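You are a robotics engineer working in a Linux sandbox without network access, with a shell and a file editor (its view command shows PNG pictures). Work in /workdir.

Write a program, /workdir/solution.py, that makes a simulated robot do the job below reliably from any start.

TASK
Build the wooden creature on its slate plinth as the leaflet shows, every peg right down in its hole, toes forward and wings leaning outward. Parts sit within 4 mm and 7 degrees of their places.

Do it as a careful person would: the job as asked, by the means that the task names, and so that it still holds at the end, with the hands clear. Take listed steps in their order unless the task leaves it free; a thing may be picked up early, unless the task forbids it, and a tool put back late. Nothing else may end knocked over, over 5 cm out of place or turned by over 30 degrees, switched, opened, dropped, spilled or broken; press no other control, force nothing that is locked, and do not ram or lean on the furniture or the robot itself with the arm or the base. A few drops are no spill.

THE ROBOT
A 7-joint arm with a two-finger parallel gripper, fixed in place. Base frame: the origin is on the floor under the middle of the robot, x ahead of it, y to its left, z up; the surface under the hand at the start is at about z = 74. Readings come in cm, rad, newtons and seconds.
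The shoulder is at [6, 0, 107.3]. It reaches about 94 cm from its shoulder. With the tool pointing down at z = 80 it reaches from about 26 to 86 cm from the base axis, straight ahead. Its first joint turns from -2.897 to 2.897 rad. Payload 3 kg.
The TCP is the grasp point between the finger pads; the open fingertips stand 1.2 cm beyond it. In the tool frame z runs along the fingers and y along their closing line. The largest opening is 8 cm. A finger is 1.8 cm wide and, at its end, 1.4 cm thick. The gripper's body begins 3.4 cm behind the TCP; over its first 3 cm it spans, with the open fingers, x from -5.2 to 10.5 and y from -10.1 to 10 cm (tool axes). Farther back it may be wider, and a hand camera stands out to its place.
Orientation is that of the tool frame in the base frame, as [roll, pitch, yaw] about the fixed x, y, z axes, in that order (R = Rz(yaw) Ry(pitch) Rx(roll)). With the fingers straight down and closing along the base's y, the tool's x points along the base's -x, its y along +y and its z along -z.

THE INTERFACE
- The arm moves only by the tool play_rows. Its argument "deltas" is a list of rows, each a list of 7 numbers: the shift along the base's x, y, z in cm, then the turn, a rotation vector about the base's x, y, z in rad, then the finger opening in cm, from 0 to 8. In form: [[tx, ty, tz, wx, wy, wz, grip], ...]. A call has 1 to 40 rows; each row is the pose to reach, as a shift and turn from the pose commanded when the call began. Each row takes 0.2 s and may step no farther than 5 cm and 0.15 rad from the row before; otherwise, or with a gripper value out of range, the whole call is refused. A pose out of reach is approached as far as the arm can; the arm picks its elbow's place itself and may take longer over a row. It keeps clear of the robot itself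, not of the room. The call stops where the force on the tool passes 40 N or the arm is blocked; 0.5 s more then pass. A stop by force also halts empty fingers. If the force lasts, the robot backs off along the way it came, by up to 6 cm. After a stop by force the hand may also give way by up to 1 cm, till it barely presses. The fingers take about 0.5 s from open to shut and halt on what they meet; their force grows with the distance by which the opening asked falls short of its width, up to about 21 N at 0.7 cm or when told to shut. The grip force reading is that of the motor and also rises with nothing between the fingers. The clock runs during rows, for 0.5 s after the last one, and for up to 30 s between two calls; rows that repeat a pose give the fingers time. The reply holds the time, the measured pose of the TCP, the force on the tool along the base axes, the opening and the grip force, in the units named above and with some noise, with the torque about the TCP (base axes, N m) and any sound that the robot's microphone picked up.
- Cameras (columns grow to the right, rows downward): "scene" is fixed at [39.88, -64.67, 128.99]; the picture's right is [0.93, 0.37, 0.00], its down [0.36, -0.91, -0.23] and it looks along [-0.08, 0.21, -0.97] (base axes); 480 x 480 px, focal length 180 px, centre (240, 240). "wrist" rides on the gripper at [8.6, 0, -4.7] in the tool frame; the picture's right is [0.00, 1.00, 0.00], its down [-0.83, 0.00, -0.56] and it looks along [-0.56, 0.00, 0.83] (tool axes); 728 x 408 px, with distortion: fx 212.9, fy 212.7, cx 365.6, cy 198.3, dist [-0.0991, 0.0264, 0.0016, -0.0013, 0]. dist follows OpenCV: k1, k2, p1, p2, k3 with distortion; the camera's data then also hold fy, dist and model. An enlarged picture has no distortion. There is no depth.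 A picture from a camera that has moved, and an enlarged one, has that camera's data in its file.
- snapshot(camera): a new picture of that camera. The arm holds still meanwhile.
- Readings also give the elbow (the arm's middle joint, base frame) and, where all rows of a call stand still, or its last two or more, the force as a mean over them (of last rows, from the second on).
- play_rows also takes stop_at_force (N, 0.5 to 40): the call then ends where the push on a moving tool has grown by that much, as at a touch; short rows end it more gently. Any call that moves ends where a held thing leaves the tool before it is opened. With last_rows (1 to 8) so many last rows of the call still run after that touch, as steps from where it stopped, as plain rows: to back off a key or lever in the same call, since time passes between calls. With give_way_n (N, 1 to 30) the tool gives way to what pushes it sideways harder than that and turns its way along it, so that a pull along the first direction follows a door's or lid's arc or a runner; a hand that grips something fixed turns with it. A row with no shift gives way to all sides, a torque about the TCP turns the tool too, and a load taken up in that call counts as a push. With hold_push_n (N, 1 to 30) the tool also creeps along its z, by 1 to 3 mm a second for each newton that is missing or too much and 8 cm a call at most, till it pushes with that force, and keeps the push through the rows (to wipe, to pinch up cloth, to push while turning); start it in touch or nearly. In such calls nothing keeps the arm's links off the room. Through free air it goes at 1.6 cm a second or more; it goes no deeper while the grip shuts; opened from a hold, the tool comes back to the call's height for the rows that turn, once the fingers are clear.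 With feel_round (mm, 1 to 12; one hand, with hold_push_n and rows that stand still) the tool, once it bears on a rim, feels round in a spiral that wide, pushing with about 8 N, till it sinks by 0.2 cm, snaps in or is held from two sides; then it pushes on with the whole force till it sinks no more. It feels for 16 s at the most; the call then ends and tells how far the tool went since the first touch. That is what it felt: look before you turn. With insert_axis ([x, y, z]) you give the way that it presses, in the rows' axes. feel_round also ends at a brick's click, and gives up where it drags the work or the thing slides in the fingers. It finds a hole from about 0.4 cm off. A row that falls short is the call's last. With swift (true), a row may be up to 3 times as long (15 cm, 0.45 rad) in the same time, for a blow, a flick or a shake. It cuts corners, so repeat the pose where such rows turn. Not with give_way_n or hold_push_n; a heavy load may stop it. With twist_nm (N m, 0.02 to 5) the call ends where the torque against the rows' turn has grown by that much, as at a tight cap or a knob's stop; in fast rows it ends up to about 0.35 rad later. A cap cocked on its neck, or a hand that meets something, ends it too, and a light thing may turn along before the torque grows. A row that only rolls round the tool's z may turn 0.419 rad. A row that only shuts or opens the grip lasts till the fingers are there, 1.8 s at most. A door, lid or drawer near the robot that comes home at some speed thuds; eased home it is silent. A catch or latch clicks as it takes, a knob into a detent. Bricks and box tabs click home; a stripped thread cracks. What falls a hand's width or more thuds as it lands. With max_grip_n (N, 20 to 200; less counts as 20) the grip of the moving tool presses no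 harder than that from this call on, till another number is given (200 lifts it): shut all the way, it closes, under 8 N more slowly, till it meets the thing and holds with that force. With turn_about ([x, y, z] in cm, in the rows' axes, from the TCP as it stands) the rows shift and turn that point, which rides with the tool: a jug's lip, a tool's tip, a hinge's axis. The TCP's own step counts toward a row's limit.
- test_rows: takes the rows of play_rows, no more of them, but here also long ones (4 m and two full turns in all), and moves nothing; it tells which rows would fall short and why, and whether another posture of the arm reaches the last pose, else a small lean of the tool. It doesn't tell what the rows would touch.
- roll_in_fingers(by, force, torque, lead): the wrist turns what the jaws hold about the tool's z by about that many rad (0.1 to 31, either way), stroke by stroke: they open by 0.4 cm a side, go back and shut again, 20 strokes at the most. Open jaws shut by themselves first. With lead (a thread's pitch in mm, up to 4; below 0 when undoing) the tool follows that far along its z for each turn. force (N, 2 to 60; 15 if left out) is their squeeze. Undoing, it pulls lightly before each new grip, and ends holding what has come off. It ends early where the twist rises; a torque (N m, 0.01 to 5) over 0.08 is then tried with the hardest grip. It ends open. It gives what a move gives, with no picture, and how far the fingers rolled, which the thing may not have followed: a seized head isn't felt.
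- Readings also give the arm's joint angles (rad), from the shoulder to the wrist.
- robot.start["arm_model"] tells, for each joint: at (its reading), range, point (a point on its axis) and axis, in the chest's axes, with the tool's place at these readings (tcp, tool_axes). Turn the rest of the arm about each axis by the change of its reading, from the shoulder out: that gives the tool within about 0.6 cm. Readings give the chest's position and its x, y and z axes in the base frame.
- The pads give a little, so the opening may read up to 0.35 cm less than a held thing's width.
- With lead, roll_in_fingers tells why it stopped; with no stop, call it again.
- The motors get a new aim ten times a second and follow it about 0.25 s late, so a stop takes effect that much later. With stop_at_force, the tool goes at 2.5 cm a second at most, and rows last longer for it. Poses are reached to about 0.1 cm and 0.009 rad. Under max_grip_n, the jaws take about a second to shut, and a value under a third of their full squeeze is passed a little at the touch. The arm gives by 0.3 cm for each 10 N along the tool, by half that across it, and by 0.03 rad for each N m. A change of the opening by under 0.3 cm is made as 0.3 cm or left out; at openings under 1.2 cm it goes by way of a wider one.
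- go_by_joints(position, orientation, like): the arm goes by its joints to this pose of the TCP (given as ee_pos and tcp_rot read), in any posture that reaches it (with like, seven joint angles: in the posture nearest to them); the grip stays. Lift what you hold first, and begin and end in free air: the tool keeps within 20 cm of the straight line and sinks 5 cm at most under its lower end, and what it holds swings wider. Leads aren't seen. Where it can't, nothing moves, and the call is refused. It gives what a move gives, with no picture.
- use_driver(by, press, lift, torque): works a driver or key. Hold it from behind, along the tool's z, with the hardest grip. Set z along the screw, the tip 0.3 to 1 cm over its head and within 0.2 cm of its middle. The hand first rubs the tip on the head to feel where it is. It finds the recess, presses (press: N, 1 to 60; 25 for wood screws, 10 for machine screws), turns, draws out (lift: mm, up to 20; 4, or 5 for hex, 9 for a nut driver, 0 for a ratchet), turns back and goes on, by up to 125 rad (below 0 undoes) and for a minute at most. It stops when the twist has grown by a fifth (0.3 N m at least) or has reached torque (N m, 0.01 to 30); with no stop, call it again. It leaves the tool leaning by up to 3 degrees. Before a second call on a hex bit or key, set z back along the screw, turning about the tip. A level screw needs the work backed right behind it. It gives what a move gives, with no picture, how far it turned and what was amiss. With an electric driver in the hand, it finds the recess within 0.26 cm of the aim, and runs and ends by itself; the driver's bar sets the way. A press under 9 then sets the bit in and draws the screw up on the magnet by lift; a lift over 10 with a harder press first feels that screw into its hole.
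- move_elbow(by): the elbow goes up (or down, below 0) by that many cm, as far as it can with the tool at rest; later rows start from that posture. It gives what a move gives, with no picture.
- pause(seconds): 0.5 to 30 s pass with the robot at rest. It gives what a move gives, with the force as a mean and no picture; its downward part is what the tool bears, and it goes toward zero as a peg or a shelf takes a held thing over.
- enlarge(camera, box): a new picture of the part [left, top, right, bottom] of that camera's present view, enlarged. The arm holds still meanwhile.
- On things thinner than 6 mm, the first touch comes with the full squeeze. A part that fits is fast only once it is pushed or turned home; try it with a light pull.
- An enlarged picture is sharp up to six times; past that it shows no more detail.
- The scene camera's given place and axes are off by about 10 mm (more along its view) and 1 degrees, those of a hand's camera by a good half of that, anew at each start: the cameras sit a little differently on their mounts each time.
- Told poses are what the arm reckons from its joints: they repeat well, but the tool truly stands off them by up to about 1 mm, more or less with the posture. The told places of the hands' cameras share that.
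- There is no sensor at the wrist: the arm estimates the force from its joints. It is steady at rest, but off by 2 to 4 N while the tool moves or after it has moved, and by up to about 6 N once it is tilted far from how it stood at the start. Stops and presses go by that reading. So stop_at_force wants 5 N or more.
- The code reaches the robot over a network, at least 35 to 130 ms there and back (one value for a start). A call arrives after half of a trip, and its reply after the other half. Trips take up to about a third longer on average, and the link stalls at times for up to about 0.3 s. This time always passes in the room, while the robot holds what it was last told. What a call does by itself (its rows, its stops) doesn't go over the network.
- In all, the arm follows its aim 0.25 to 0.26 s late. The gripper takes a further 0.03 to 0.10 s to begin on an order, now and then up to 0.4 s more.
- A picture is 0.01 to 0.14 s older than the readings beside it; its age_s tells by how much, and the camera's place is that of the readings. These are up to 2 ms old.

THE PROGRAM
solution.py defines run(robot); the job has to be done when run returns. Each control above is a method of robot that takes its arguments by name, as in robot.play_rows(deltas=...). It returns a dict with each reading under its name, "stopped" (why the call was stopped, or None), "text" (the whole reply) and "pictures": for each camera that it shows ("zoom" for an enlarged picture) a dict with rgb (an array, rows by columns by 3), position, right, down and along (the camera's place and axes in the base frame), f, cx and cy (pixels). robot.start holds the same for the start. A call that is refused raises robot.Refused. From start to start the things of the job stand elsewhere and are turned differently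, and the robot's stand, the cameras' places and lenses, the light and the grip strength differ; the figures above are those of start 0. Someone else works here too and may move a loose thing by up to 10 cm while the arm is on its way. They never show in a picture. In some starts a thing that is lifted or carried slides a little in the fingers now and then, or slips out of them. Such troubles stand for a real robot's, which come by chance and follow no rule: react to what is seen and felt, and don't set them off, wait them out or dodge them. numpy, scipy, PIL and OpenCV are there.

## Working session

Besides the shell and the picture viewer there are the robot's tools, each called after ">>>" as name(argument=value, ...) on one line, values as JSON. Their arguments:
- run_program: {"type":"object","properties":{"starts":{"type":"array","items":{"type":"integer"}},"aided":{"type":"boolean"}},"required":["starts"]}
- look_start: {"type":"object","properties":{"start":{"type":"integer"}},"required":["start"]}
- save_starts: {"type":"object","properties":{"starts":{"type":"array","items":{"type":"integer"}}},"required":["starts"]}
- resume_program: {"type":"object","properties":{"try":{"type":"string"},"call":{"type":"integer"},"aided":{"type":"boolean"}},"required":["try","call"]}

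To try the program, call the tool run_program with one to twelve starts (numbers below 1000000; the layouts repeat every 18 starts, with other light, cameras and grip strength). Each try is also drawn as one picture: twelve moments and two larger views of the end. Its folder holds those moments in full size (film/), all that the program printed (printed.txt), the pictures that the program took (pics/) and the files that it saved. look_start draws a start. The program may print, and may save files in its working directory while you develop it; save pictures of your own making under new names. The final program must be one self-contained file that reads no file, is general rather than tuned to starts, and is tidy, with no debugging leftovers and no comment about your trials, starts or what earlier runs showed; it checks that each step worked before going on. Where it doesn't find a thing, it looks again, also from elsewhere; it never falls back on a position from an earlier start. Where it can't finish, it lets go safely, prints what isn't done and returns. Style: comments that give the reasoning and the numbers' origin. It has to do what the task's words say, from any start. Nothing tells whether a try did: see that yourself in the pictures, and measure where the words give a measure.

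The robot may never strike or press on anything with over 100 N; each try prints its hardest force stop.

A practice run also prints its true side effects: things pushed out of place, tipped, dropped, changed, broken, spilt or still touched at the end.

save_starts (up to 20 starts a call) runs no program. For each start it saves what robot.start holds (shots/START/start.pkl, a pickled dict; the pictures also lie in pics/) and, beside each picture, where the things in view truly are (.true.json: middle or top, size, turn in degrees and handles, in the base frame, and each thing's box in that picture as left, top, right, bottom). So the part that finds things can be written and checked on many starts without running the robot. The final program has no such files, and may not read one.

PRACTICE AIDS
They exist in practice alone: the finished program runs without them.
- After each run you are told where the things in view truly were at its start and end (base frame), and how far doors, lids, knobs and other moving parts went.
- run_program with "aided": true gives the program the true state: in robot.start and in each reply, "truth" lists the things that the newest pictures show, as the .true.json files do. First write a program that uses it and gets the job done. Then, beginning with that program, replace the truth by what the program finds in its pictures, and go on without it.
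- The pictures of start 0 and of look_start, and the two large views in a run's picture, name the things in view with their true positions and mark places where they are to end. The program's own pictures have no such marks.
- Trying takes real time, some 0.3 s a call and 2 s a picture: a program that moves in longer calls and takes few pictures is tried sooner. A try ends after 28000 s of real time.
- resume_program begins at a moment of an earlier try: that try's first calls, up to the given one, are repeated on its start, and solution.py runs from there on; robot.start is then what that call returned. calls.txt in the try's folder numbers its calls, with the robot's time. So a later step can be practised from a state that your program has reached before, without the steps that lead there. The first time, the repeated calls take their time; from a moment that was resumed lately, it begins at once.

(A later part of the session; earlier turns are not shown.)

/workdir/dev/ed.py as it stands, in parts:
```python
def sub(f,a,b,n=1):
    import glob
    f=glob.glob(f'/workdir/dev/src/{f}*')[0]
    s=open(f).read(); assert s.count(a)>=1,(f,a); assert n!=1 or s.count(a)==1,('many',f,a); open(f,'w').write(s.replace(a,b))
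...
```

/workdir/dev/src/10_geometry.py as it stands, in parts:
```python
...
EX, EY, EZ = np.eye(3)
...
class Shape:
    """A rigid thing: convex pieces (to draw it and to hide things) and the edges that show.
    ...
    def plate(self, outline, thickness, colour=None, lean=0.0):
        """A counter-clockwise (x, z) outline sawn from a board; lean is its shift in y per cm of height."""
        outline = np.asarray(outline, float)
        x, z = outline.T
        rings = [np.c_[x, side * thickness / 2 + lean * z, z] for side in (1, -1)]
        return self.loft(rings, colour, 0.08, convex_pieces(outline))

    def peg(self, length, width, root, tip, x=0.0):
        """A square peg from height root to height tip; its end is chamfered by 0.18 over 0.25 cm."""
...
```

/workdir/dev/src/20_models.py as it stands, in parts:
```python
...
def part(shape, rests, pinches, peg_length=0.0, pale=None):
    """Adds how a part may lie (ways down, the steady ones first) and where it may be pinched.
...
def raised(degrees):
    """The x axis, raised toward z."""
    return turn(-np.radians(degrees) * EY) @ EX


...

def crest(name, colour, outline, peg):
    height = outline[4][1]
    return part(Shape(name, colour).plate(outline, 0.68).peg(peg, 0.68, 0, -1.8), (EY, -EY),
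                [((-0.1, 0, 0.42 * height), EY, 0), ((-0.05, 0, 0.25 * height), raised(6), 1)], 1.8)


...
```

```bash
cd /workdir && cat dev/src/40_planning.py
```

```text
# ---------------------------------------------------------------------------- room to move

class Heights:
    """How high things stand on and around the board, widened by several margins.

    The hand always comes from above, so all that is under a thing's top counts as taken.
    """
    CELL, LOW, SIZE = 0.125, np.array([-70.0, -55.0]), np.array([1120, 880])
    MARGINS = np.array([0.1, 0.25, 0.5, 0.9, 1.5, 2.2])
    ARM_MARGINS = np.array([0.5, 1.5, 3.0])
    RISES = np.array([0.05, 0.07, 0.35, 0.63, 1.05, 1.54])      # heights are better known than places

    def __init__(self, board, things, under=None):
        self.board, self.into = board, inverse(board)
        if under is None:
            self.layers = np.zeros((len(self.MARGINS), *self.SIZE), np.float32)
            self.layers += (TABLE - MAT + self.RISES)[:, None, None]
        else:
            self.layers = under.layers.copy()
        for thing in things:
            for (corners, _), planes in zip(thing.shape.pieces, thing.shape.planes):
                T = self.into @ thing.T
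                self._add(carry(T, corners), planes @ inverse(T))

    def plus(self, things):
        return Heights(self.board, things, self)

    def _add(self, corners, planes):
        low, high = (np.clip((v - self.LOW) / self.CELL, 0, self.SIZE).astype(int)
                     for v in (corners.min(0)[:2] - 2.5, corners.max(0)[:2] + 2.5))
        if np.any(high <= low):
            return
        x, y = (self.LOW[i] + (np.arange(low[i], high[i]) + 0.5) * self.CELL for i in (0, 1))
        top, bottom = np.full((len(x), len(y)), corners[:, 2].max()), -np.inf
        for a, b, c, d in planes:
            z = -(a * x[:, None] + b * y + d - 0.01) / (c if abs(c) > 1e-4 else 1e-4)
            top, bottom = (np.minimum(top, z), bottom) if c > -1e-4 else (top, np.maximum(bottom, z))
        top = np.where((top > bottom) & (top > corners[:, 2].min()), top, -99).astype(np.float32)
        for layer, margin, rise in zip(self.layers, self.MARGINS, self.RISES):
            disc = cv2.getStructuringElement(cv2.MORPH_ELLIPSE, (2 * round(margin / self.CELL) + 1,) * 2)
            patch = layer[low[0]:high[0], low[1]:high[1]]
            np.maximum(patch, cv2.dilate(top, disc) + rise, out=patch)

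    def _cells(self, local):
        i, j = (np.clip((local[..., k] - float(self.LOW[k])) / self.CELL, 0, int(self.SIZE[k]) - 1).astype(np.int32)
                for k in (0, 1))
        return i * int(self.SIZE[1]) + j

    def top(self, points, layer=0):
        """The height of what stands at these places, or within that layer's margin of them."""
        cells = self._cells(carry(self.into, points))
        return self.layers[layer].ravel()[cells] - self.RISES[layer] + self.board[2, 3]

    def room(self, poses, points):
        """For each pose, the widest margin that all the points keep; 0 if they keep none."""
        if len(poses) > 1000:       # a few at a time, to spare memory
            return np.concatenate([self.room(poses[k:k + 1000], points) for k in range(0, len(poses), 1000)])
        poses, points = np.float32(self.into @ np.asarray(poses)), np.float32(points)
        kept = np.full(len(poses), len(self.MARGINS))
        for some in (points[::12], points):     # a few points rule out most poses, and fast
            free = np.flatnonzero(kept)
            local = poses[free, :3, :3] @ some.T + poses[free, :3, 3:]
            cells, z = self._cells(np.moveaxis(local, 1, -1)), local[:, 2]
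            for k, layer in enumerate(self.layers):
                clear = (z > layer.ravel()[cells]).all(1) & (kept[free] > k)
                kept[free[~clear]] = k
                free, cells, z = free[clear], cells[clear], z[clear]
        return np.r_[0, self.MARGINS][kept]

    def balls(self):
        """On a 1 cm grid, how low the middle of one of the arm's balls may come, for each of ARM_MARGINS."""
        tops = self.layers[0].reshape(self.SIZE[0] // 8, 8, -1, 8).max((1, 3))
        lows = []
        for radius in Kinematics.BALL + self.ARM_MARGINS:
            x, y = np.mgrid[-int(radius):int(radius) + 1, -int(radius):int(radius) + 1]
            squared = radius ** 2 - x ** 2 - y ** 2
            lows.append(grey_dilation(tops, footprint=squared > 0, structure=np.sqrt(np.abs(squared))))
        return np.array(lows)

    def arm_room(self, centres):
        """For each posture, how many of the margins all of its balls keep."""
        local = carry(self.into, centres)
        i, j = np.moveaxis(np.clip((local[..., :2] - self.LOW).astype(int), 0, self.SIZE // 8 - 1), -1, 0)
        return (local[..., 2] > self.balls[:, i, j]).all(-1).sum(0)

    def finger_room(self, poses, opening):
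        room = np.full(len(poses), np.inf)
        for side in finger_poses(0):
            fingers, free = poses @ side, room > 0
            fingers[:, :3, 3] += fingers[:, :3, 1] * np.reshape(opening, (-1, 1)) / 2
            room[free] = np.minimum(room[free], self.room(fingers[free], FINGER.skin(0.4)))
        return room

    def gripper_room(self, poses, opening):
        """The hand's body is sampled coarsely, so 0.4 cm of its margin do not count."""
        poses = np.asarray(poses)
        room = self.finger_room(poses, opening)
        room[room > 0] = np.clip(self.room(poses[room > 0], HAND.skin(1.2)) - 0.4, 0, room[room > 0])
        return room


class Kinematics:
    """The arm's model, to tell beforehand how well it reaches a pose."""
    SHOULDER = np.array([6.0, 0.0, 107.3])
    BALL = 5.3                  # the links are covered with balls of this radius
    # The forearm's balls, back from the wrist and to the left: it bends round the wrist on that side.
    FOREARM = np.array([(38, 0), (32, 0), (26, 0), (21, 0.5), (16, 1.5), (16, 4.5), (11, 3), (11, 6), (5.5, 4.5),
                        (5.5, 7.5), (0, -1), (0, 4.5), (0, 8.5)])

    def __init__(self, start):
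        model, axes, chest = start["arm_model"], np.array(start["chest axes"]).T, np.array(start["chest position"])
        self.at, (self.low, self.high) = np.array(model["at"]), np.array(model["range"]).T.copy()
        self.low[3] = 0.45      # here the elbow is stretched; beyond, it would bend the other way
        self.points, self.axes = np.array(model["point"]) @ axes.T + chest, unit(np.array(model["axis"]) @ axes.T)
        self.tool = pose(axes @ model["tcp"] + chest,
                         Rotation.from_matrix(axes @ np.array(model["tool_axes"]).T).as_matrix())
        self.cross = np.array([np.cross(np.eye(3), axis) for axis in self.axes])
        _, _, (points,), (axes,) = self.forward(np.array([(0, 0.5, 0, 1.7, 0, 0.9, 0)]))
        self.back, self.left = np.sign(axes[4] @ (points[3] - points[4])), np.sign(axes[5] @ EY)

    def forward(self, q):
        """For many postures: the tool's place and axes, and the joints' points and axes."""
        R, t, points, axes = np.tile(np.eye(3), (len(q), 1, 1)), np.zeros((len(q), 3)), [], []
        for point, axis, K, angle in zip(self.points, self.axes, self.cross, (q - self.at).T[..., None, None]):
            points.append(R @ point + t)
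            axes.append(R @ axis)
            R = R @ (np.eye(3) + np.sin(angle) * K + (1 - np.cos(angle)) * (K @ K))
            t = points[-1] - R @ point
        return R @ self.tool[:3, 3] + t, R @ self.tool[:3, :3], np.stack(points, 1), np.stack(axes, 1)

    def solve(self, poses, q, steps, elbow_up=False):
        """Goes from the postures q by the least joint motion, as the robot does; also tells which got there."""
        for step in range(steps + 1):
            p, R, points, axes = self.forward(q)
            turns = turn_vector(poses[:, :3, :3] @ R.transpose(0, 2, 1))
            error = np.c_[(poses[:, :3, 3] - p) / 30, turns][..., None]     # 30 cm count as much as a radian
            if step == steps or not elbow_up and np.abs(error).max() < 1e-3:
                break
            J = np.concatenate([np.cross(axes, p[:, None] - points) / 30, axes], 2).transpose(0, 2, 1)
            ease = np.zeros((len(q), 7, 1))
            if elbow_up and step < steps - 3:
                ease[:, :3, 0] = 0.1 * np.cross(axes[:, :3], points[:, 3:4] - points[:, :3])[..., 2]
            JT = J.transpose(0, 2, 1)
            inverted = JT @ np.linalg.inv(J @ JT + 1e-4 * np.eye(6))
            move = (inverted @ error + np.clip(ease - inverted @ (J @ ease), -0.2, 0.2))[..., 0]
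            move *= 0.5 / np.maximum(np.abs(move).max(1), 0.5)[:, None]
            q = np.clip(q + move, self.low + 0.08, self.high - 0.08)
        return q, np.linalg.norm(error[..., 0], axis=1) < 0.005

    def strain(self, q, heights):
        """How near postures come to the joints' limits and the links to things; infinite where they would touch."""
        p, R, points, axes = self.forward(q)
        forearm = points[:, None, 4] + (self.FOREARM * (self.back, self.left)) @ axes[:, 4:6]
        wrist = p[:, None] - np.array([[17], [21], [25]]) * R[:, None, :, 2]
        near = np.array([np.inf, 1.5, 0.4, 0])[heights.arm_room(np.concatenate([forearm, wrist], 1))]
        tight = np.maximum(0, 0.5 - np.minimum(q - self.low, self.high - q))
        stretched = np.maximum(0, 1.15 - q[:, 3])           # from here on, less than 4 cm of reach are left
        return near + 6 * (tight ** 2).sum(1) + 3 * stretched ** 2 + 0.12 * q[:, 4] ** 2

    def reach(self, poses, heights):
        """The easiest posture with the elbow up for each pose, out of three ways to set the wrist, and its strain."""
        poses, wrists = np.asarray(poses), np.array([(0, 0.9), (1.5, 0.9), (-1.5, 0.9)])
        many, (twist, bend) = np.repeat(poses, len(wrists), 0), np.tile(wrists, (len(poses), 1)).T
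        azimuth = np.arctan2(many[:, 1, 3], many[:, 0, 3] - self.SHOULDER[0])
        q = np.tile([0, 0.5, 0, 1.7, 0, 0, (self.low[6] + self.high[6]) / 2], (len(many), 1))
        q[:, 0], q[:, 4], q[:, 5] = azimuth, twist, bend
        _, R, _, axes = self.forward(q)
        q[:, 6] += (turn_vector(many[:, :3, :3] @ R.transpose(0, 2, 1)) * axes[:, 6]).sum(1).clip(-2.6, 2.6)
        q, there = self.solve(many, q, 20, elbow_up=True)
        strain = np.where(there, self.strain(q, heights), np.inf).reshape(len(poses), -1)
        return q.reshape(len(poses), -1, 7)[np.arange(len(poses)), strain.argmin(1)], strain.min(1)


# ---------------------------------------------------------------------------- grasps

GAP = 0.3                       # each finger passes a part by at least this much


def spare(shape, into):
    """How far above its place a part in a rough grasp may have to be let go. A crest slides down into its hole."""
    return 0.2 if not into else 1.2 if shape in (RED_CREST, ORANGE_CREST) else 0.0


class Grasps:
    """Ways to hold a part: the tool's poses in the part's frame, with widths and costs.

    Firm grasps square the part up between the pads; the others will do to shift it, but not to build it in.
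    Grasps of the same way differ by a small shift only.
    """

    def __init__(self, found, firm):
        self.poses, self.widths, self.costs, ways = map(np.array, zip(*found))
        self.ways, self.firm = np.unique(ways, axis=0, return_inverse=True)[1].ravel(), firm
        self.dev_pinches = ways[:, 0]  # DEV


def pad_places(skin, width):
    """Places of the pads about a pinch, with how poor their hold is there. The skin is in the tool's frame."""
    _, y, z = skin.T
    out = np.abs(y) - width / 2
    faces = [skin[(out > -0.09) & (side * y > 0)] for side in (1, -1)]
    proud, wide, high = skin[out > 0.07], skin[out > GAP - 0.1], skin[z < -2.9 + 0.3]
    for dx, dz in itertools.product((0, 0.25, -0.25, 0.5, -0.5, 0.75, -0.75), (0, -0.35, -0.6, -0.75, -0.9, -1.05)):
        def under_pad(points, margin, back=PAD_Z[0]):
            return ((np.abs(points[:, 0] - dx) < PAD_X + margin) & (points[:, 2] - dz < PAD_Z[1] + margin)
                    & (points[:, 2] - dz > back - margin))
        rise, aside = dz - high[:, 2], high[:, 0] - dx
        # The part keeps 0.5 cm from the palm, the box on one side of it, and the camera and its bracket on the other.
        headroom = np.array([np.inf, 3.8, 2.9, 5.5, 4.3])[np.digitize(aside, (-5.7, -2.5, 2.5, 6.6))]
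        if under_pad(proud, 0.08).any() or under_pad(wide, 0.08, -9).any() or np.any(rise > headroom):
            continue
        # The pads' corners count less: there the hold depends on how well the part was located.
        area = min(under_pad(f, 0).sum() + under_pad(f, -0.2).sum() for f in faces) * 0.12 ** 2 / 2
        if area > 0.15:
            yield (dx, 0, dz), 0.55 / (area + 0.1) + 0.3 * np.hypot(dx, dz + 0.35)


@functools.lru_cache(maxsize=None)
def firm_grasps(shape):
    """The pads on each of the part's pinches, coming from all round."""
    skin, found = shape.skin(0.12), []
    for pinch, (centre, line, cost) in enumerate(shape.pinches):
        across = (skin - centre) @ line
        near = np.linalg.norm(np.cross(skin - centre, line), axis=1) < 0.35
        low, high = across[near].min(), across[near].max()
        centre, width = centre + line * (low + high) / 2, high - low
        first = unit(np.cross(line, np.cross(line, EZ if abs(line[2]) < 0.9 else EY)))
        # A push on the peg tries to turn the part about the closing line, which only friction resists.
        cost += 0.3 * abs(np.cross(centre, EZ) @ line)
        for step, side in itertools.product(range(48), (1, -1)):
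            approach = turn(line * step * np.pi / 24) @ first
            T = pose(centre, np.c_[np.cross(side * line, approach), side * line, approach])
            # A wing that the camera sees edge-on, or a leg end-on, can't be measured in the fingers.
            sight = unit(carry(T, EYE) - centre)
            blind = ((shape in WINGS) * ramp(-abs(sight @ shape.pinches[0][1]), -0.45, -0.2)
                     + (shape in (FRONT_LEG, HIND_LEG)) * 2 * ramp(sight[2], 0.965, 0.995))
            found += [(T @ pose(shift), width, cost + poor + blind, (pinch, step, side))
                      for shift, poor in pad_places(carry(inverse(T), skin), width)]
    return Grasps(found, True)


def holding_places(skin, cell=0.1):
    """Tries the pads all over a part, whose skin is given in the tool's axes; gives places, widths and costs.

    They hold where the two spots that they touch lie opposite, the part does not taper much there,
    and it lies well within the pads: with less than 0.35 cm of overlap, they ride up over its edge.
    """
    low = skin[:, ::2].min(0) - 1.3
    cells = np.round((skin[:, ::2] - low) / cell).astype(int)
    size, pad = cells.max(0) + 14, np.ones((19, 18))        # rows run along the tool's x, columns along its z
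    flat, touches, spots, taper, bulge, shallow = np.ravel_multi_index(cells.T, size), [], [], 0, 0, False
    for y in (skin[:, 1], -skin[:, 1]):
        relief = np.full(size.prod(), y.min() - 1)
        np.maximum.at(relief, flat, y)
        relief = np.float32(relief.reshape(size))
        touch = cv2.dilate(relief, pad, anchor=(5, 9))
        weight = np.exp((y - y.max()) / 0.05)
        total, x, z = (cv2.sepFilter2D(np.bincount(flat, weight * v, size.prod()).reshape(size), -1, pad[0], pad[:, 0],
                                       anchor=(5, 9), borderType=cv2.BORDER_CONSTANT)
                       for v in (1, skin[:, 0], skin[:, 2]))
        touches.append(touch)
        spots.append(np.stack([x, z]) / (total + 1e-300))
        # How the touch changes if the pad is 0.3 cm off, and what the pad has to pass on its way in.
        taper = np.maximum(taper, cv2.morphologyEx(touch, cv2.MORPH_GRADIENT, np.ones((7, 5))))
        bulge = np.maximum(bulge, np.maximum.accumulate(touch, 1) - touch)
        shallow = shallow | np.array([touch - cv2.dilate(relief, pad[2:-2, :-short], anchor=(5, 7)) > 0.2
                                      for short in (4, 5, 7)])
    width = sum(touches)
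    skew = np.linalg.norm(spots[0] - spots[1], axis=0) / np.maximum(width, 0.1)
    good = (width > 0.5) & (width < 8 - 2 * GAP) & (taper < 0.35) & (skew < 0.35) & (bulge < 0.1) & ~shallow[0]
    i, j = np.nonzero(good[:, :round((1.3 + 2.9) / cell)])  # any deeper, and the part would meet the palm
    places = np.c_[low[0] + i * cell, (touches[0] - touches[1])[i, j] / 2, low[1] + j * cell]
    flaws = 4 * taper[i, j] + 3 * skew[i, j] + 0.4 * shallow[1:, i, j].sum(0)
    return places, width[i, j], 0.8 + flaws + 2 * np.maximum(flaws - 1, 0)      # friction makes up for small flaws


@functools.lru_cache(maxsize=6)
def rough_holds(shape, down):
    """For each attitude of the hand, its holding places on a part that lies with this way down, in the part's frame."""
    skin, holds = shape.skin(0.1) - shape.centre_of_mass, []
    for yaw, roll, pitch in itertools.product(
            np.arange(24) * np.pi / 24, np.arange(-3, 4) * 0.17, np.arange(-4, 5) * 0.2):
        R = turn_onto(-EZ, down) @ turn(yaw * EZ) @ turn(roll * EX) @ turn(pitch * EY + np.pi * EY)
        places, widths, costs = holding_places(skin @ R)
        some = np.round(places[:, 0] / 0.1) % 2 == 0        # across the fingers, every other one will do
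        holds.append((R, places[some], widths[some], costs[some] + 0.1 * np.abs(places[some, 0])))
    return holds


def rough_grasps(thing, heights):
    """Ways to lift a part out of a tight place: for each attitude of the hand, the best few that the fingers fit."""
    shape, found = thing.shape, []
    for way, (R, places, widths, costs) in enumerate(rough_holds(shape, tuple(-thing.T[2, :3].round(2)))):
        tools = np.tile(pose(R=R), (len(places), 1, 1))
        tools[:, :3, 3] = shape.centre_of_mass + places @ R.T
        room = heights.finger_room(thing.T @ tools, widths + 2 * GAP)
        order = np.argsort(costs + 0.1 / np.maximum(room, 0.01))
        order = order[room[order] > 0]
        cells = np.floor(places[:, ::2] / shape.radius * (4, 9))        # one for each of these is enough
        for k in order[np.unique(cells[order], axis=0, return_index=True)[1]]:
            found += [(tools[k] @ flip, widths[k], costs[k], (-1, way, side, int(places[k, 0] // 2)))
                      for side, flip in enumerate(finger_poses(0))]
    return Grasps(found, False) if found else None


def settled(shape, T, heights):
    """The pose of a part once it has dropped flat, if nothing props it up."""
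    under = heights.top(carry(T, shape.skin(0.4)))
    if np.mean(under > under.min() + 0.1) > 0.02:
        return T
    down = T[:3, :3] @ min(shape.rests, key=lambda down: T[2, :3] @ down)
    T = turned_about(T, turn_onto(down, -EZ), carry(T, shape.centre_of_mass))
    return shifted(T, (under.min() - carry(T, shape.corners)[:, 2].min()) * EZ)


def pushed(thing, point, way, tip, heights):
    """A finger pushes a part at this point without slipping; gives the way gone and the pose, every 0.5 cm up to 5 cm.

    By the usual model of slow pushing, it turns the more, the farther the push passes its centre.
    The push ends where the part is held back, or drops off an edge to below the height of the finger's tip.
    """
    shape, T, skin = thing.shape, thing.T, thing.shape.skin(0.4)
    spread = np.mean(np.sum(((skin - shape.centre_of_mass) @ T[:2, :3].T) ** 2, 1))

    def sunk(T):
        points = carry(T, skin)
        return np.sum(heights.top(points) > points[:, 2] + 0.3)

    for gone in np.arange(1, 11) / 2:
        lever = (point - carry(T, shape.centre_of_mass)) * (1, 1, 0)
        spin = 0.5 * np.cross(lever, way) / (spread + lever @ lever)
        steps = (shifted(turned_about(T, turn(share * spin), point), 0.5 * way) for share in (1, 0.5, 0))
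        T = next((step for step in steps if sunk(step) <= sunk(thing.T)), None)     # held back, it turns less
        point = point + 0.5 * way
        if T is None:
            return
        dropped = settled(shape, T, heights)
        yield gone, dropped
        points = carry(dropped, skin)
        if not np.any((np.linalg.norm((points - point)[:, :2], axis=1) < 1) & (points[:, 2] > tip + 0.4)):
            return


class Station:
    """A pose of a part, where it is or is to be, with the cost of each grasp there."""

    def __init__(self, shape, T, heights, kinematics, into=None, grasps=None, before=0.0, most=None):
        """into is the thing that takes the part's peg here.

        Given what the grasps have cost before, only so many of the most promising are worked out.
        """
        grasps = grasps or firm_grasps(shape)
        self.T, self.into, self.grasps = T, into, grasps
        # A horn is round, so it can be taken, and set in, turned any way about its axis.
        spins = [pose(R=turn(EZ * a)) for a in np.arange(24 if shape is HORN and grasps.firm else 1) * np.pi / 12]
        tools = np.stack([T @ spin @ grasps.poses for spin in spins])
        tilt = np.arccos(np.clip(-tools[..., 2, 2], -1, 1))
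        roll = np.abs(tools[..., 2, 1])
        costs = np.where((tilt < 1.6) & (roll < 0.55) & np.isfinite(before), 0.6 * tilt ** 2 + 2 * roll ** 2, np.inf)
        costs[costs + before > np.sort(costs + before, None)[:most][-1]] = np.inf
        spin, grasp = np.nonzero(np.isfinite(costs))
        room = np.full(len(grasp), np.inf)
        for back in (0, 1.5, 4):
            free = room > 0
            backed = tools[spin[free], grasp[free]] @ pose((0, 0, -back))
            room[free] = np.minimum(room[free], heights.gripper_room(backed, grasps.widths[grasp[free]] + 2 * GAP))
        costs[spin, grasp] += np.where(room > 0, 0.1 / np.maximum(room, 0.01), np.inf)
        spin, grasp = np.nonzero(np.isfinite(costs))
        if len(grasp):
            # Grasps of one way are reached alike, but for the arm's last centimetres. The farthest stands for them all.
            far = np.linalg.norm(tools[spin, grasp, :3, 3] - Kinematics.SHOULDER, axis=1)
            spin, grasp, band = (values[np.argsort(-far)] for values in (spin, grasp, np.maximum(far, 80) // 0.4))
            _, first, same = np.unique(np.c_[spin, grasps.ways[grasp], band],
                                       axis=0, return_index=True, return_inverse=True)
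            lowest = tools[spin[first], grasp[first]].copy()
            lowest[:, 2, 3] -= 0.3
            q, strain = kinematics.reach(lowest, heights)
            # The hand has to get there and away again, with the part and without it.
            away = lowest @ pose((0, 0, -4))
            away[:, 2, 3] += 2
            q, there = kinematics.solve(away, q, 6)
            costs[spin, grasp] += ((strain + np.where(there, kinematics.strain(q, heights), np.inf)) / 2)[same.ravel()]
        self.tools, self.costs = tools[costs.argmin(0), np.arange(costs.shape[1])], costs.min(0)


class Move:
    """The cheapest grasp that suits two stations. The cost takes in the move itself, and what is to follow."""

    def __init__(self, here, there, onward=0.0):
        grasps = here.grasps
        costs = 2.5 + grasps.costs + here.costs + there.costs + onward
        k = costs.argmin()
        self.cost, self.width, self.firm, self.into = costs[k], grasps.widths[k], grasps.firm, there.into
        self.risk = grasps.costs[k] + here.costs[k] if np.isfinite(self.cost) else np.inf       # of the taking alone
        self.on_part = inverse(here.T) @ here.tools[k]
        self.goal = there.tools[k] @ inverse(self.on_part)
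        self.dev = f"{self.cost:.1f} p{grasps.dev_pinches[k]} w{self.width:.1f} g{grasps.costs[k]:.1f} t{np.degrees(np.arccos(-here.tools[k][2, 2].clip(-1, 1))):.0f}/{np.degrees(np.arccos(-there.tools[k][2, 2].clip(-1, 1))):.0f} c{here.costs[k]:.1f}/{there.costs[k]:.1f} {there.into.shape.name if there.into else 'table'}"  # DEV


def cheapest(moves):
    return min(moves, key=lambda move: move.cost)


def costs_onward(stops, goal):
    """For each stop, the cost of the way from it to the goal, by up to two other stops."""
    rest = {stop: Move(stop, goal).cost for stop in stops}
    for _ in range(2):
        rest = {stop: min([rest[stop]] + [Move(stop, on, rest[on]).cost for on in stops if rest[on] < rest[stop]])
                for stop in stops}
    return rest
```

```bash
cd /workdir && cat dev/x_lift.py; tail -40 runs/049_start3/log.txt
```

```text
def _run(robot):
    sid=start_id(robot); deg=MODES[sid]
    RED_CREST.pinches[1]=(RED_CREST.pinches[1][0],raised(deg),0)
    shop=Workshop(robot); b=Builder(shop); arm=shop.arm; shop.find_plinth(); shop.update(shop.survey_views())
    t=next(p for p in shop.parts if p.shape is RED_CREST); out=[]
    for k in range(CYC):
        views=b.inspect(t); H=shop.heights(without=t); here=b.router.start(t,H); here.costs+=99*(here.grasps.dev_pinches!=1)
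        there=min(b.router.holders(t,H),key=lambda s:apart(s.T,t.T)[1])
        try: b.move(t,views,Move(here,there)); out.append('ok')
        except Trouble as e:
            out.append(str(e)[-20:]); log('TROUBLE',e)
            if 'freely' not in str(e): break
    print(deg,out)
[146]   felt ([-0.0, 0.06, 0.02], [-0.012, 0.001, -0.009]) [-0.3 -0.9 -0.1] stopped in row 2: it sank and bears again, or is held from two sides; the commanded pose is now the measured one
[147]   in hand 0.82 ([-0.03, 0.0, 0.01], [-0.004, -0.006, 0.001]) 1.87
[147]   slid? 0.83 ([-0.06, 0.0, 0.03], [-0.004, -0.012, 0.001]) 
[147]   seen ([0.01, 0.01, 0.01], [-0.017, -0.003, -0.011])
[148]   opened 3.58 [-0.1 -1.  -0.9]
[158] inspect [ 65.  -25.2  77.1] 3 [('red crest', 0.83)]
[158]   moved by ([-0.05, -0.02, -0.05], [0.002, -0.005, 0.028]) [ 64.98 -25.21  77.07]
[158] MOVE red crest 3.9 p1 w1.9 g0.9 t8/8 c0.3/0.3 holder
[162]   before grasp 0.91 ([0.03, -0.05, 0.02], [-0.0, -0.003, -0.001])
[168]   at grasp ([-0.02, -0.01, 0.03], [0.004, 0.004, 0.0]) [-0.4 -0.3 -0.2]
[169]   shut 1.91 1.95 [-0.1 -0.2  0.1]
[171]   in hand 0.89 ([0.03, 0.02, -0.01], [-0.002, 0.005, 0.002]) 1.89
[171]   slid? 0.91 ([0.06, 0.02, -0.03], [-0.001, 0.002, 0.003]) 
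[174]   in hand 0.89 ([-0.0, 0.02, -0.01], [0.0, 0.003, 0.002]) 1.89
[174]   slid? 0.89 ([-0.05, 0.02, 0.01], [0.001, 0.024, 0.004]) 
[174]   bearer 1.0 ([0.02, -0.04, 0.04], [0.0, -0.0, -0.0])
[178]   over hole ([-0.01, 0.01, 2.09], [-0.007, 0.001, -0.001]) [-0.7 -1.3 -1. ]
[179]   down ([-0.01, 0.04, 1.6], [-0.007, 0.001, -0.001]) [-0.7 -0.6 -0.4] stopped in row 11: the force o
[180]   felt ([0.03, 0.07, 0.01], [-0.008, -0.003, 0.007]) [-0.3 -2.2 -0.8] stopped in row 2: it sank and bears again, or is held from two sides; the commanded pose is now the measured one
[181]   in hand 0.75 ([-0.05, 0.0, -0.02], [-0.002, -0.006, 0.001]) 1.89
[181]   slid? 0.78 ([-0.07, 0.0, -0.01], [-0.002, -0.014, 0.001]) 
[181]   seen ([0.03, 0.0, 0.03], [-0.013, -0.005, 0.006])
[182]   opened 3.58 [-0.9 -2.  -1.5]
[192] inspect [ 65.  -25.1  77.1] 3 [('red crest', 0.78)]
[192]   moved by ([-0.09, 0.05, -0.01], [0.014, -0.004, -0.016]) [ 64.92 -25.22  77.12]
[192] MOVE red crest 3.9 p1 w1.9 g0.9 t9/8 c0.3/0.3 holder
[196]   before grasp 0.93 ([0.06, -0.02, -0.01], [-0.008, 0.003, 0.002])
[200]   at grasp ([-0.03, 0.02, -0.02], [-0.003, 0.003, -0.003]) [-0.6 -1.3 -1.4]
[201]   shut 1.87 1.95 [-0.6 -1.3 -1.4]
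[203]   in hand 0.9 ([0.01, 0.04, 0.02], [0.005, -0.002, -0.001]) 1.87
[206]   in hand 0.86 ([0.0, -0.01, 0.01], [0.002, -0.004, 0.0]) 1.87
[206]   slid? 0.89 ([-0.07, -0.01, 0.03], [0.006, 0.056, 0.0]) 
[206]   bearer 1.0 ([0.01, -0.02, 0.03], [0.0, -0.0, -0.0])
[211]   over hole ([-0.05, 0.05, 2.13], [-0.002, -0.005, -0.0]) [-0.4 -0.3 -1.1]
[212]   down ([-0.02, -0.01, 1.62], [-0.002, -0.005, -0.0]) [ 0.3 -0.7 -0.4] stopped in row 11: the force o
[213]   felt ([-0.02, 0.02, 0.02], [-0.007, -0.012, 0.002]) [ 0.3 -0.8 -1.6] stopped in row 2: it sank and bears again, or is held from two sides; the commanded pose is now the measured one
[214]   in hand 0.86 ([-0.04, 0.02, -0.03], [-0.0, -0.005, -0.0]) 1.87
[214]   slid? 0.88 ([-0.06, 0.02, -0.02], [-0.002, -0.007, -0.0]) 
[214]   seen ([0.0, -0.03, 0.05], [-0.011, -0.012, 0.001])
[215]   opened 3.58 [ 0.2 -0.6 -1.7]
```

```bash
cd /workdir/dev && cat > /tmp/e1.py <<'EOF'
from ed import *
sub('20','''def crest(name, colour, outline, peg):
    height = outline[4][1]
    return part(Shape(name, colour).plate(outline, 0.68).peg(peg, 0.68, 0, -1.8), (EY, -EY),
                [((-0.1, 0, 0.42 * height), EY, 0), ((-0.05, 0, 0.25 * height), raised(6), 1)], 1.8)
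''','''def crest(name, colour, outline, peg, rake, face_cost):
    """Near its foot, both edges slope back by the rake (degrees); pads that are not square to them cock the peg."""
    height = outline[4][1]
    return part(Shape(name, colour).plate(outline, 0.68).peg(peg, 0.68, 0, -1.8), (EY, -EY),
                [((-0.1, 0, 0.42 * height), EY, max(face_cost, 0)),
                 ((-0.05, 0, 0.25 * height), raised(rake), max(-face_cost, 0))], 1.8)
''')
EOF
cat ed.py; grep -n "RED_CREST = " -A4 src/20_models.py; cat src/70_routes.py
```

```text
def sub(f,a,b,n=1):
    import glob
    f=glob.glob(f'/workdir/dev/src/{f}*')[0]
    s=open(f).read(); assert s.count(a)>=1,(f,a); assert n!=1 or s.count(a)==1,('many',f,a); open(f,'w').write(s.replace(a,b))
def cut(f,a,b,new):
    """replaces from the start of a up to the start of b"""
    import glob
    f=glob.glob(f'/workdir/dev/src/{f}*')[0]
    s=open(f).read(); assert s.count(a)==1,(f,a,s.count(a)); i=s.index(a); j=s.index(b,i+1) if b else len(s); open(f,'w').write(s[:i]+new+s[j:])
107:RED_CREST = crest("red crest", "red",
108-                  [(-0.98, 0), (0.98, 0), (0.8, 1.33), (0.04, 2.48), (-0.86, 3.18), (-1.17, 1.38)], 1.4)
109-ORANGE_CREST = crest("orange crest", "orange",
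110-                     [(-0.73, 0), (0.73, 0), (0.66, 0.92), (0.06, 1.73), (-0.61, 2.2), (-0.81, 1.06)], 0.9)
111-LEFT_WING, RIGHT_WING = wing("left wing", 1), wing("right wing", -1)


# ---------------------------------------------------------------------------- how a part gets to its seat

# A shove with one finger: the tool's start, end and opening, then the part's pose and the cost of taking it there.
Stroke = collections.namedtuple("Stroke", "cost start end opening T ease")


class Router:
    """Plans the moves of parts for the workshop as it stands."""

    def __init__(self, shop):
        self.shop, self.kinematics = shop, shop.arm.kinematics
        self.failed = []        # shapes, the grasps on them that have not worked, and whether the fingers got there

    def start(self, thing, heights, grasps=None):
        """The part where it is. A grasp costs more for each one like it that has failed."""
        here = Station(thing.shape, thing.T, heights, self.kinematics, grasps=grasps)
        for shape, on_part, touched in self.failed:
            if shape is thing.shape:
                off = inverse(thing.T @ on_part) @ here.tools
                same_pinch = (np.linalg.norm(off[:, :3, 3], axis=1) < 1.2) & (np.abs(off[:, 1, 1]) > 0.96)
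                same_attitude = (off[:, 1, 1] > 0.96) & (off[:, 2, 2] > 0.96)
                here.costs += 0.7 * touched * same_pinch + 0.7 * same_attitude
        return here

    def rough_start(self, thing, heights):
        grasps = rough_grasps(thing, heights)
        return grasps and self.start(thing, heights, grasps)

    def ease(self, thing, heights):
        """The cost of the best grasp of any kind on a part where it is."""
        def least(here):
            return (here.costs + here.grasps.costs).min() if here else np.inf

        firm = least(self.start(thing, heights))
        return firm if firm < 2 else min(firm, least(self.rough_start(thing, heights)))

    def holders(self, thing, heights):
        """The part in each free holder of its kind, either way round."""
        shape, taken = thing.shape, [other.into for other in self.shop.parts if other is not thing]
        turns = {HORN: 1, RUFF: 1, FRONT_LEG: 4}.get(shape, 2)
        others = Heights(self.shop.board, [other for other in self.shop.parts if other is not thing])
        places = [(holder, holder.T @ pose(R=turn(2 * np.pi * k / turns * EZ))) for holder in self.shop.holders
                  if shape in holder.takes and holder not in taken for k in range(turns)]
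        return [Station(shape, T, heights, self.kinematics, holder) for holder, T in places
                if others.room([T], shape.skin(0.4))[0] >= 0.5]

    def free_spot(self, thing, heights):
        """A place on the bare table, in easy reach, with as much room around it as may be."""
        x, y = np.meshgrid(np.arange(-36, 37.0, 2), np.arange(-18, 30.0, 2))
        spots = carry(self.shop.board, np.c_[x.ravel(), y.ravel(), 0 * x.ravel()])
        floor, room = self.shop.floor(spots), np.zeros(len(spots))
        for radius in np.arange(1, 15.0):
            rim = spots[:, None] + circle(radius, 0, n=24)
            rise = heights.top(rim, 3) - floor[:, None]
            # Under the part the top has to be level; farther out, things may be as high as the hand's underside.
            free = np.abs(rise) < 0.2 if radius < thing.shape.radius + 1.5 else rise < 0.35 * radius - 1
            room += free.all(1) & (room == radius - 1)
        away = np.abs(np.linalg.norm(spots[:, :2] - Kinematics.SHOULDER[:2], axis=1) - 50)
        best = np.argmax(room - 0.02 * away ** 2 - 0.02 * np.linalg.norm(spots - thing.middle, axis=1)
                         - 99 * ((room < thing.shape.radius + 1) | (floor > MAT)))
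        return np.r_[spots[best, :2], floor[best]]

    def laid(self, shape, down, spot, height, heights):
        """The part with its centre of mass so high over a spot, turned each of eight ways that there is room for."""
        turns = [turn((radial(spot) + yaw) * EZ) @ turn_onto(down, -EZ) for yaw in np.arange(8) * np.pi / 4]
        poses = [pose(spot + height * EZ - R @ shape.centre_of_mass, R) for R in turns]
        room = heights.room([shifted(T, 0.45 * EZ) for T in poses], shape.skin(0.4))
        return [Station(shape, T, heights, self.kinematics) for T, kept in zip(poses, room) if kept >= 0.5]

    def table(self, thing, heights):
        """The part on a free spot in each of its steady poses, and a wing also on top of the empty holders.

        Up there the fingers get far enough down its thin edges to lean over, as they must to stand it up.
        """
        shape, spot, stations = thing.shape, self.free_spot(thing, heights), []
        downs = shape.rests[:shape.steady]
        if shape in (*WINGS, RED_CREST, ORANGE_CREST, TAIL):        # these can't be turned over
            downs = [min(downs, key=lambda down: thing.T[2, :3] @ down)]
        if shape in WINGS:
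            face = unit(EY - (LEAN if shape is LEFT_WING else -LEAN) * EZ) * np.sign(downs[0][1])
            for holder in self.shop.holders:
                if holder.takes[0] in (FRONT_LEG, HIND_LEG, NECK, TAIL):
                    stations += self.laid(shape, face, holder.T[:3, 3], 0.3, heights)
        for down in downs:
            stations += self.laid(shape, down, spot, ((shape.corners - shape.centre_of_mass) @ down).max(), heights)
        return stations

    def rough_move(self, shape, here, onward, heights, best):
        """The cheapest move by a rough grasp to one of the stops with these onward costs, or else the best so far."""
        for stop in sorted(onward, key=onward.get) if here else ():
            # The grasp's flaws tell again when a peg is set in.
            rest = onward[stop] + bool(stop.into) * (here.grasps.costs + 0.3)
            before = here.costs + here.grasps.costs
            before[2.5 + before + rest >= best.cost] = np.inf
            if np.isfinite(before).any():
                there = Station(shape, shifted(stop.T, spare(shape, stop.into) * EZ), heights, self.kinematics,
                                stop.into, here.grasps, before, None if stop.into else 400)
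                best = cheapest([best, Move(here, there, rest)])
        return best

    def plan(self, thing, goal, bearer, heights, now=None, holders=True):
        """The first move of the part's cheapest way to the goal.

        With now, the heights as they are, the part is taken early, to wait at a stop until things stand as in heights.
        """
        shape, stops = thing.shape, []
        here, there = self.start(thing, now or heights), Station(shape, goal, heights, self.kinematics, bearer)
        best, none = Move(here, there, np.inf if now else 0), Move(here, there, np.inf)
        # A move costs 3 at the very least, so stops are worth working out only if the way so far is dear.
        for worth_trying, more in ((6.5, self.holders), (9, self.table)):
            if best.cost <= worth_trying:
                return best
            stops += more(thing, heights)
            onward = costs_onward(stops, there)
            first = {stop: cost for stop, cost in onward.items() if holders or not stop.into}
            best = cheapest([best] + [Move(here, stop, cost) for stop, cost in first.items()])
        lying = [stop for stop in stops if not stop.into]
        if lying and not any(np.isfinite(onward[stop]) for stop in lying):      # only rough grasps lead on from there
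            grasps = rough_grasps(Thing(shape, lying[0].T), heights)
            upright = {stop: onward[stop] for stop in stops if stop.into}
            for stop in lying if grasps else ():
                laid = self.start(Thing(shape, stop.T), heights, grasps)
                first[stop] = self.rough_move(shape, laid, upright, heights, none).cost
        return self.rough_move(shape, self.rough_start(thing, now or heights), first, heights, best)

    def in_the_way_of(self, thing):
        """A loose part whose removal makes the part easier to take, or at least comes nearer to that."""
        shop = self.shop
        near = sorted((other for other in shop.parts if other is not thing and not other.seat
                       and np.linalg.norm(other.middle - thing.middle) < 20),
                      key=lambda o: np.linalg.norm(o.middle - thing.middle))

        def without(some):
            left = [t for t in (shop.plinth, *shop.parts) if t not in (thing, *some)]
            return self.ease(thing, shop.furniture.plus(left))

        now, gone = without([]), near
        best = without(gone)
        if not best < now - 1:
            return None
        for other in near[::-1]:        # put back those that do no harm
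            if without([t for t in gone if t is not other]) < min(best + 0.5, now - 1):
                gone = [t for t in gone if t is not other]
        return min(gone, key=lambda other: self.ease(other, shop.heights(without=other)), default=None)

    def finger_stands(self, thing):
        """Ways to stand a finger beside a part, the other one next to it or well away: poses, openings and its tips."""
        shop, skin, stands = self.shop, carry(thing.T, thing.shape.skin(0.4)), []
        grid = np.mgrid[-30:31, -30:31].reshape(2, -1).T * 0.3 + thing.middle[:2]
        grid = grid[np.abs(np.linalg.norm(grid[:, None] - skin[:, :2], axis=2).min(1) - 1.6) < 0.7]
        heights = shop.heights()
        for yaw, pitch, floor, (opening, aside) in itertools.product(
                np.arange(8) * np.pi / 4, (0, 0.3, -0.3, 0.55, -0.55), np.unique(shop.floor(skin)),
                ((0, 0), (8, 4.7), (8, -4.7))):
            R = turn((heading(shop.board) + yaw) * EZ) @ turn(pitch * EY) @ DOWN
            if R[:, 2] @ level(radial(thing.middle)) > -0.05:
                tips, tools = np.insert(grid, 2, floor + 0.15, 1), np.tile(pose(R=R), (len(grid), 1, 1))
                tools[:, :3, 3] = tips - R @ (0, aside, PAD_Z[1]) + PAD_X * abs(R[2, 0]) * EZ
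                stands += [(tools[k], opening, tips[k])
                           for k in np.flatnonzero(heights.gripper_room(tools, opening) > 0.1)]
        return stands

    def strokes(self, thing, around):
        """All the short, middling and long shoves that a finger can give a part, with a first guess at their costs."""
        stands, skin = self.finger_stands(thing), carry(thing.T, thing.shape.skin(0.4))
        if not stands:
            return
        tools, openings, tips = map(np.array, zip(*stands))
        places, place = np.unique(tips, axis=0, return_inverse=True)
        for way in map(level, np.arange(12) * np.pi / 6):
            ahead, aside, above = np.moveaxis((skin - places[:, None]) @ np.c_[way, np.cross(EZ, way), EZ], -1, 0)
            # The finger has to meet the part soon, with its middle, and well below the part's top.
            ahead[(ahead < 0) | (np.abs(aside) > 0.6) | (above < 0.25) | (above > 2)] = np.inf
            gaps, points = (ahead.min(1) - 0.8)[place.ravel()], skin[ahead.argmin(1)][place.ravel()]
            cells = np.c_[np.floor(points[:, :2] / 2), tips[:, 2]]
            for cell in np.unique(cells[gaps < 1.5], axis=0):
                some = np.flatnonzero((cells == cell).all(1) & (gaps < 1.5))
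                some = some[np.argsort(gaps[some])]
                course = list(pushed(thing, points[some].mean(0), way, tips[some[0], 2], around))
                for far, T in course:
                    ends = tools[some].copy()
                    ends[:, :3, 3] += np.outer(far + gaps[some], way)
                    free = around.gripper_room(ends, openings[some]) > 0
                    some, ends = some[free], ends[free]
                    if not len(some):
                        break
                    if far in (1.5, 3, course[-1][0]):
                        few = np.unique(ends[:, :3, 0].round(2), axis=0, return_index=True)[1]  # one of each attitude
                        costs = np.maximum(*(self.kinematics.reach(poses, around)[1]
                                             for poses in (tools[some[few]], ends[few]))) / 2
                        k, moved = few[costs.argmin()], carry(T, thing.shape.skin(0.4))
                        crowded = np.mean(around.top(moved, -1) > moved[:, 2].min() + 0.3)
                        # From about 80 cm on, the finger no longer gets behind the part to fetch it back.
                        away = np.linalg.norm(moved.mean(0)[:2] - Kinematics.SHOULDER[:2])
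                        yield Stroke(costs.min() + 3 * crowded + 0.1 * max(away - 70, 0) + 0.4 * max(away - 80, 0),
                                     tools[some[k]], ends[k], openings[some[k]], T, np.inf)

    def stroke(self, thing):
        """The shove that leaves a part easiest to take, or None."""
        around = self.shop.heights(without=thing)
        strokes = sorted((stroke for stroke in self.strokes(thing, around) if np.isfinite(stroke.cost)),
                         key=lambda s: s.cost)
        strokes = [stroke._replace(ease=min(self.ease(Thing(thing.shape, stroke.T), around), 10))
                   for stroke in strokes[:40]]
        self.dev_options = strokes  # DEV
        return min(strokes, key=lambda stroke: stroke.cost + stroke.ease, default=None)

    def first_of(self, seats, loose):
        """Of the open seats of a step, as (shape, goal, bearer), the number of the one to fill first, and its part."""
        parts = [thing for thing in loose if any(thing.shape is shape for shape, _, _ in seats)]
        if len(parts) == len(seats) == 1:
            return 0, parts[0]
        heights, starts = self.shop.heights(), {}
        for thing in parts:
            around = self.shop.heights(without=thing)
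            stops = self.holders(thing, around) if abs(thing.T[2, 2]) < 0.9 and thing.shape is not HORN else []
            starts[thing] = self.start(thing, around), stops, min(self.ease(thing, around), 10)

        def costs(seat, before):
            shape, goal, bearer = seat
            there = Station(shape, goal, heights.plus([Thing(*other[:2]) for other in before]), self.kinematics, bearer)
            by_table = 10 + 3 * min(there.costs.min(), 20)      # a rough guess, to tell the seats apart
            return {thing: min([Move(here, there).cost, by_table + ease]
                               + [Move(here, stop, rest).cost for stop, rest in costs_onward(stops, there).items()])
                    for thing, (here, stops, ease) in starts.items() if thing.shape is shape}

        options = []
        for k, seat in enumerate(seats):
            second = costs(seats[1 - k], [seat]) if len(seats) == 2 else {}
            options += [(cost + min([c for other, c in second.items() if other is not thing], default=0), k, thing)
                        for thing, cost in costs(seat, []).items()]
        return min(options, key=lambda option: option[0])[1:]
```

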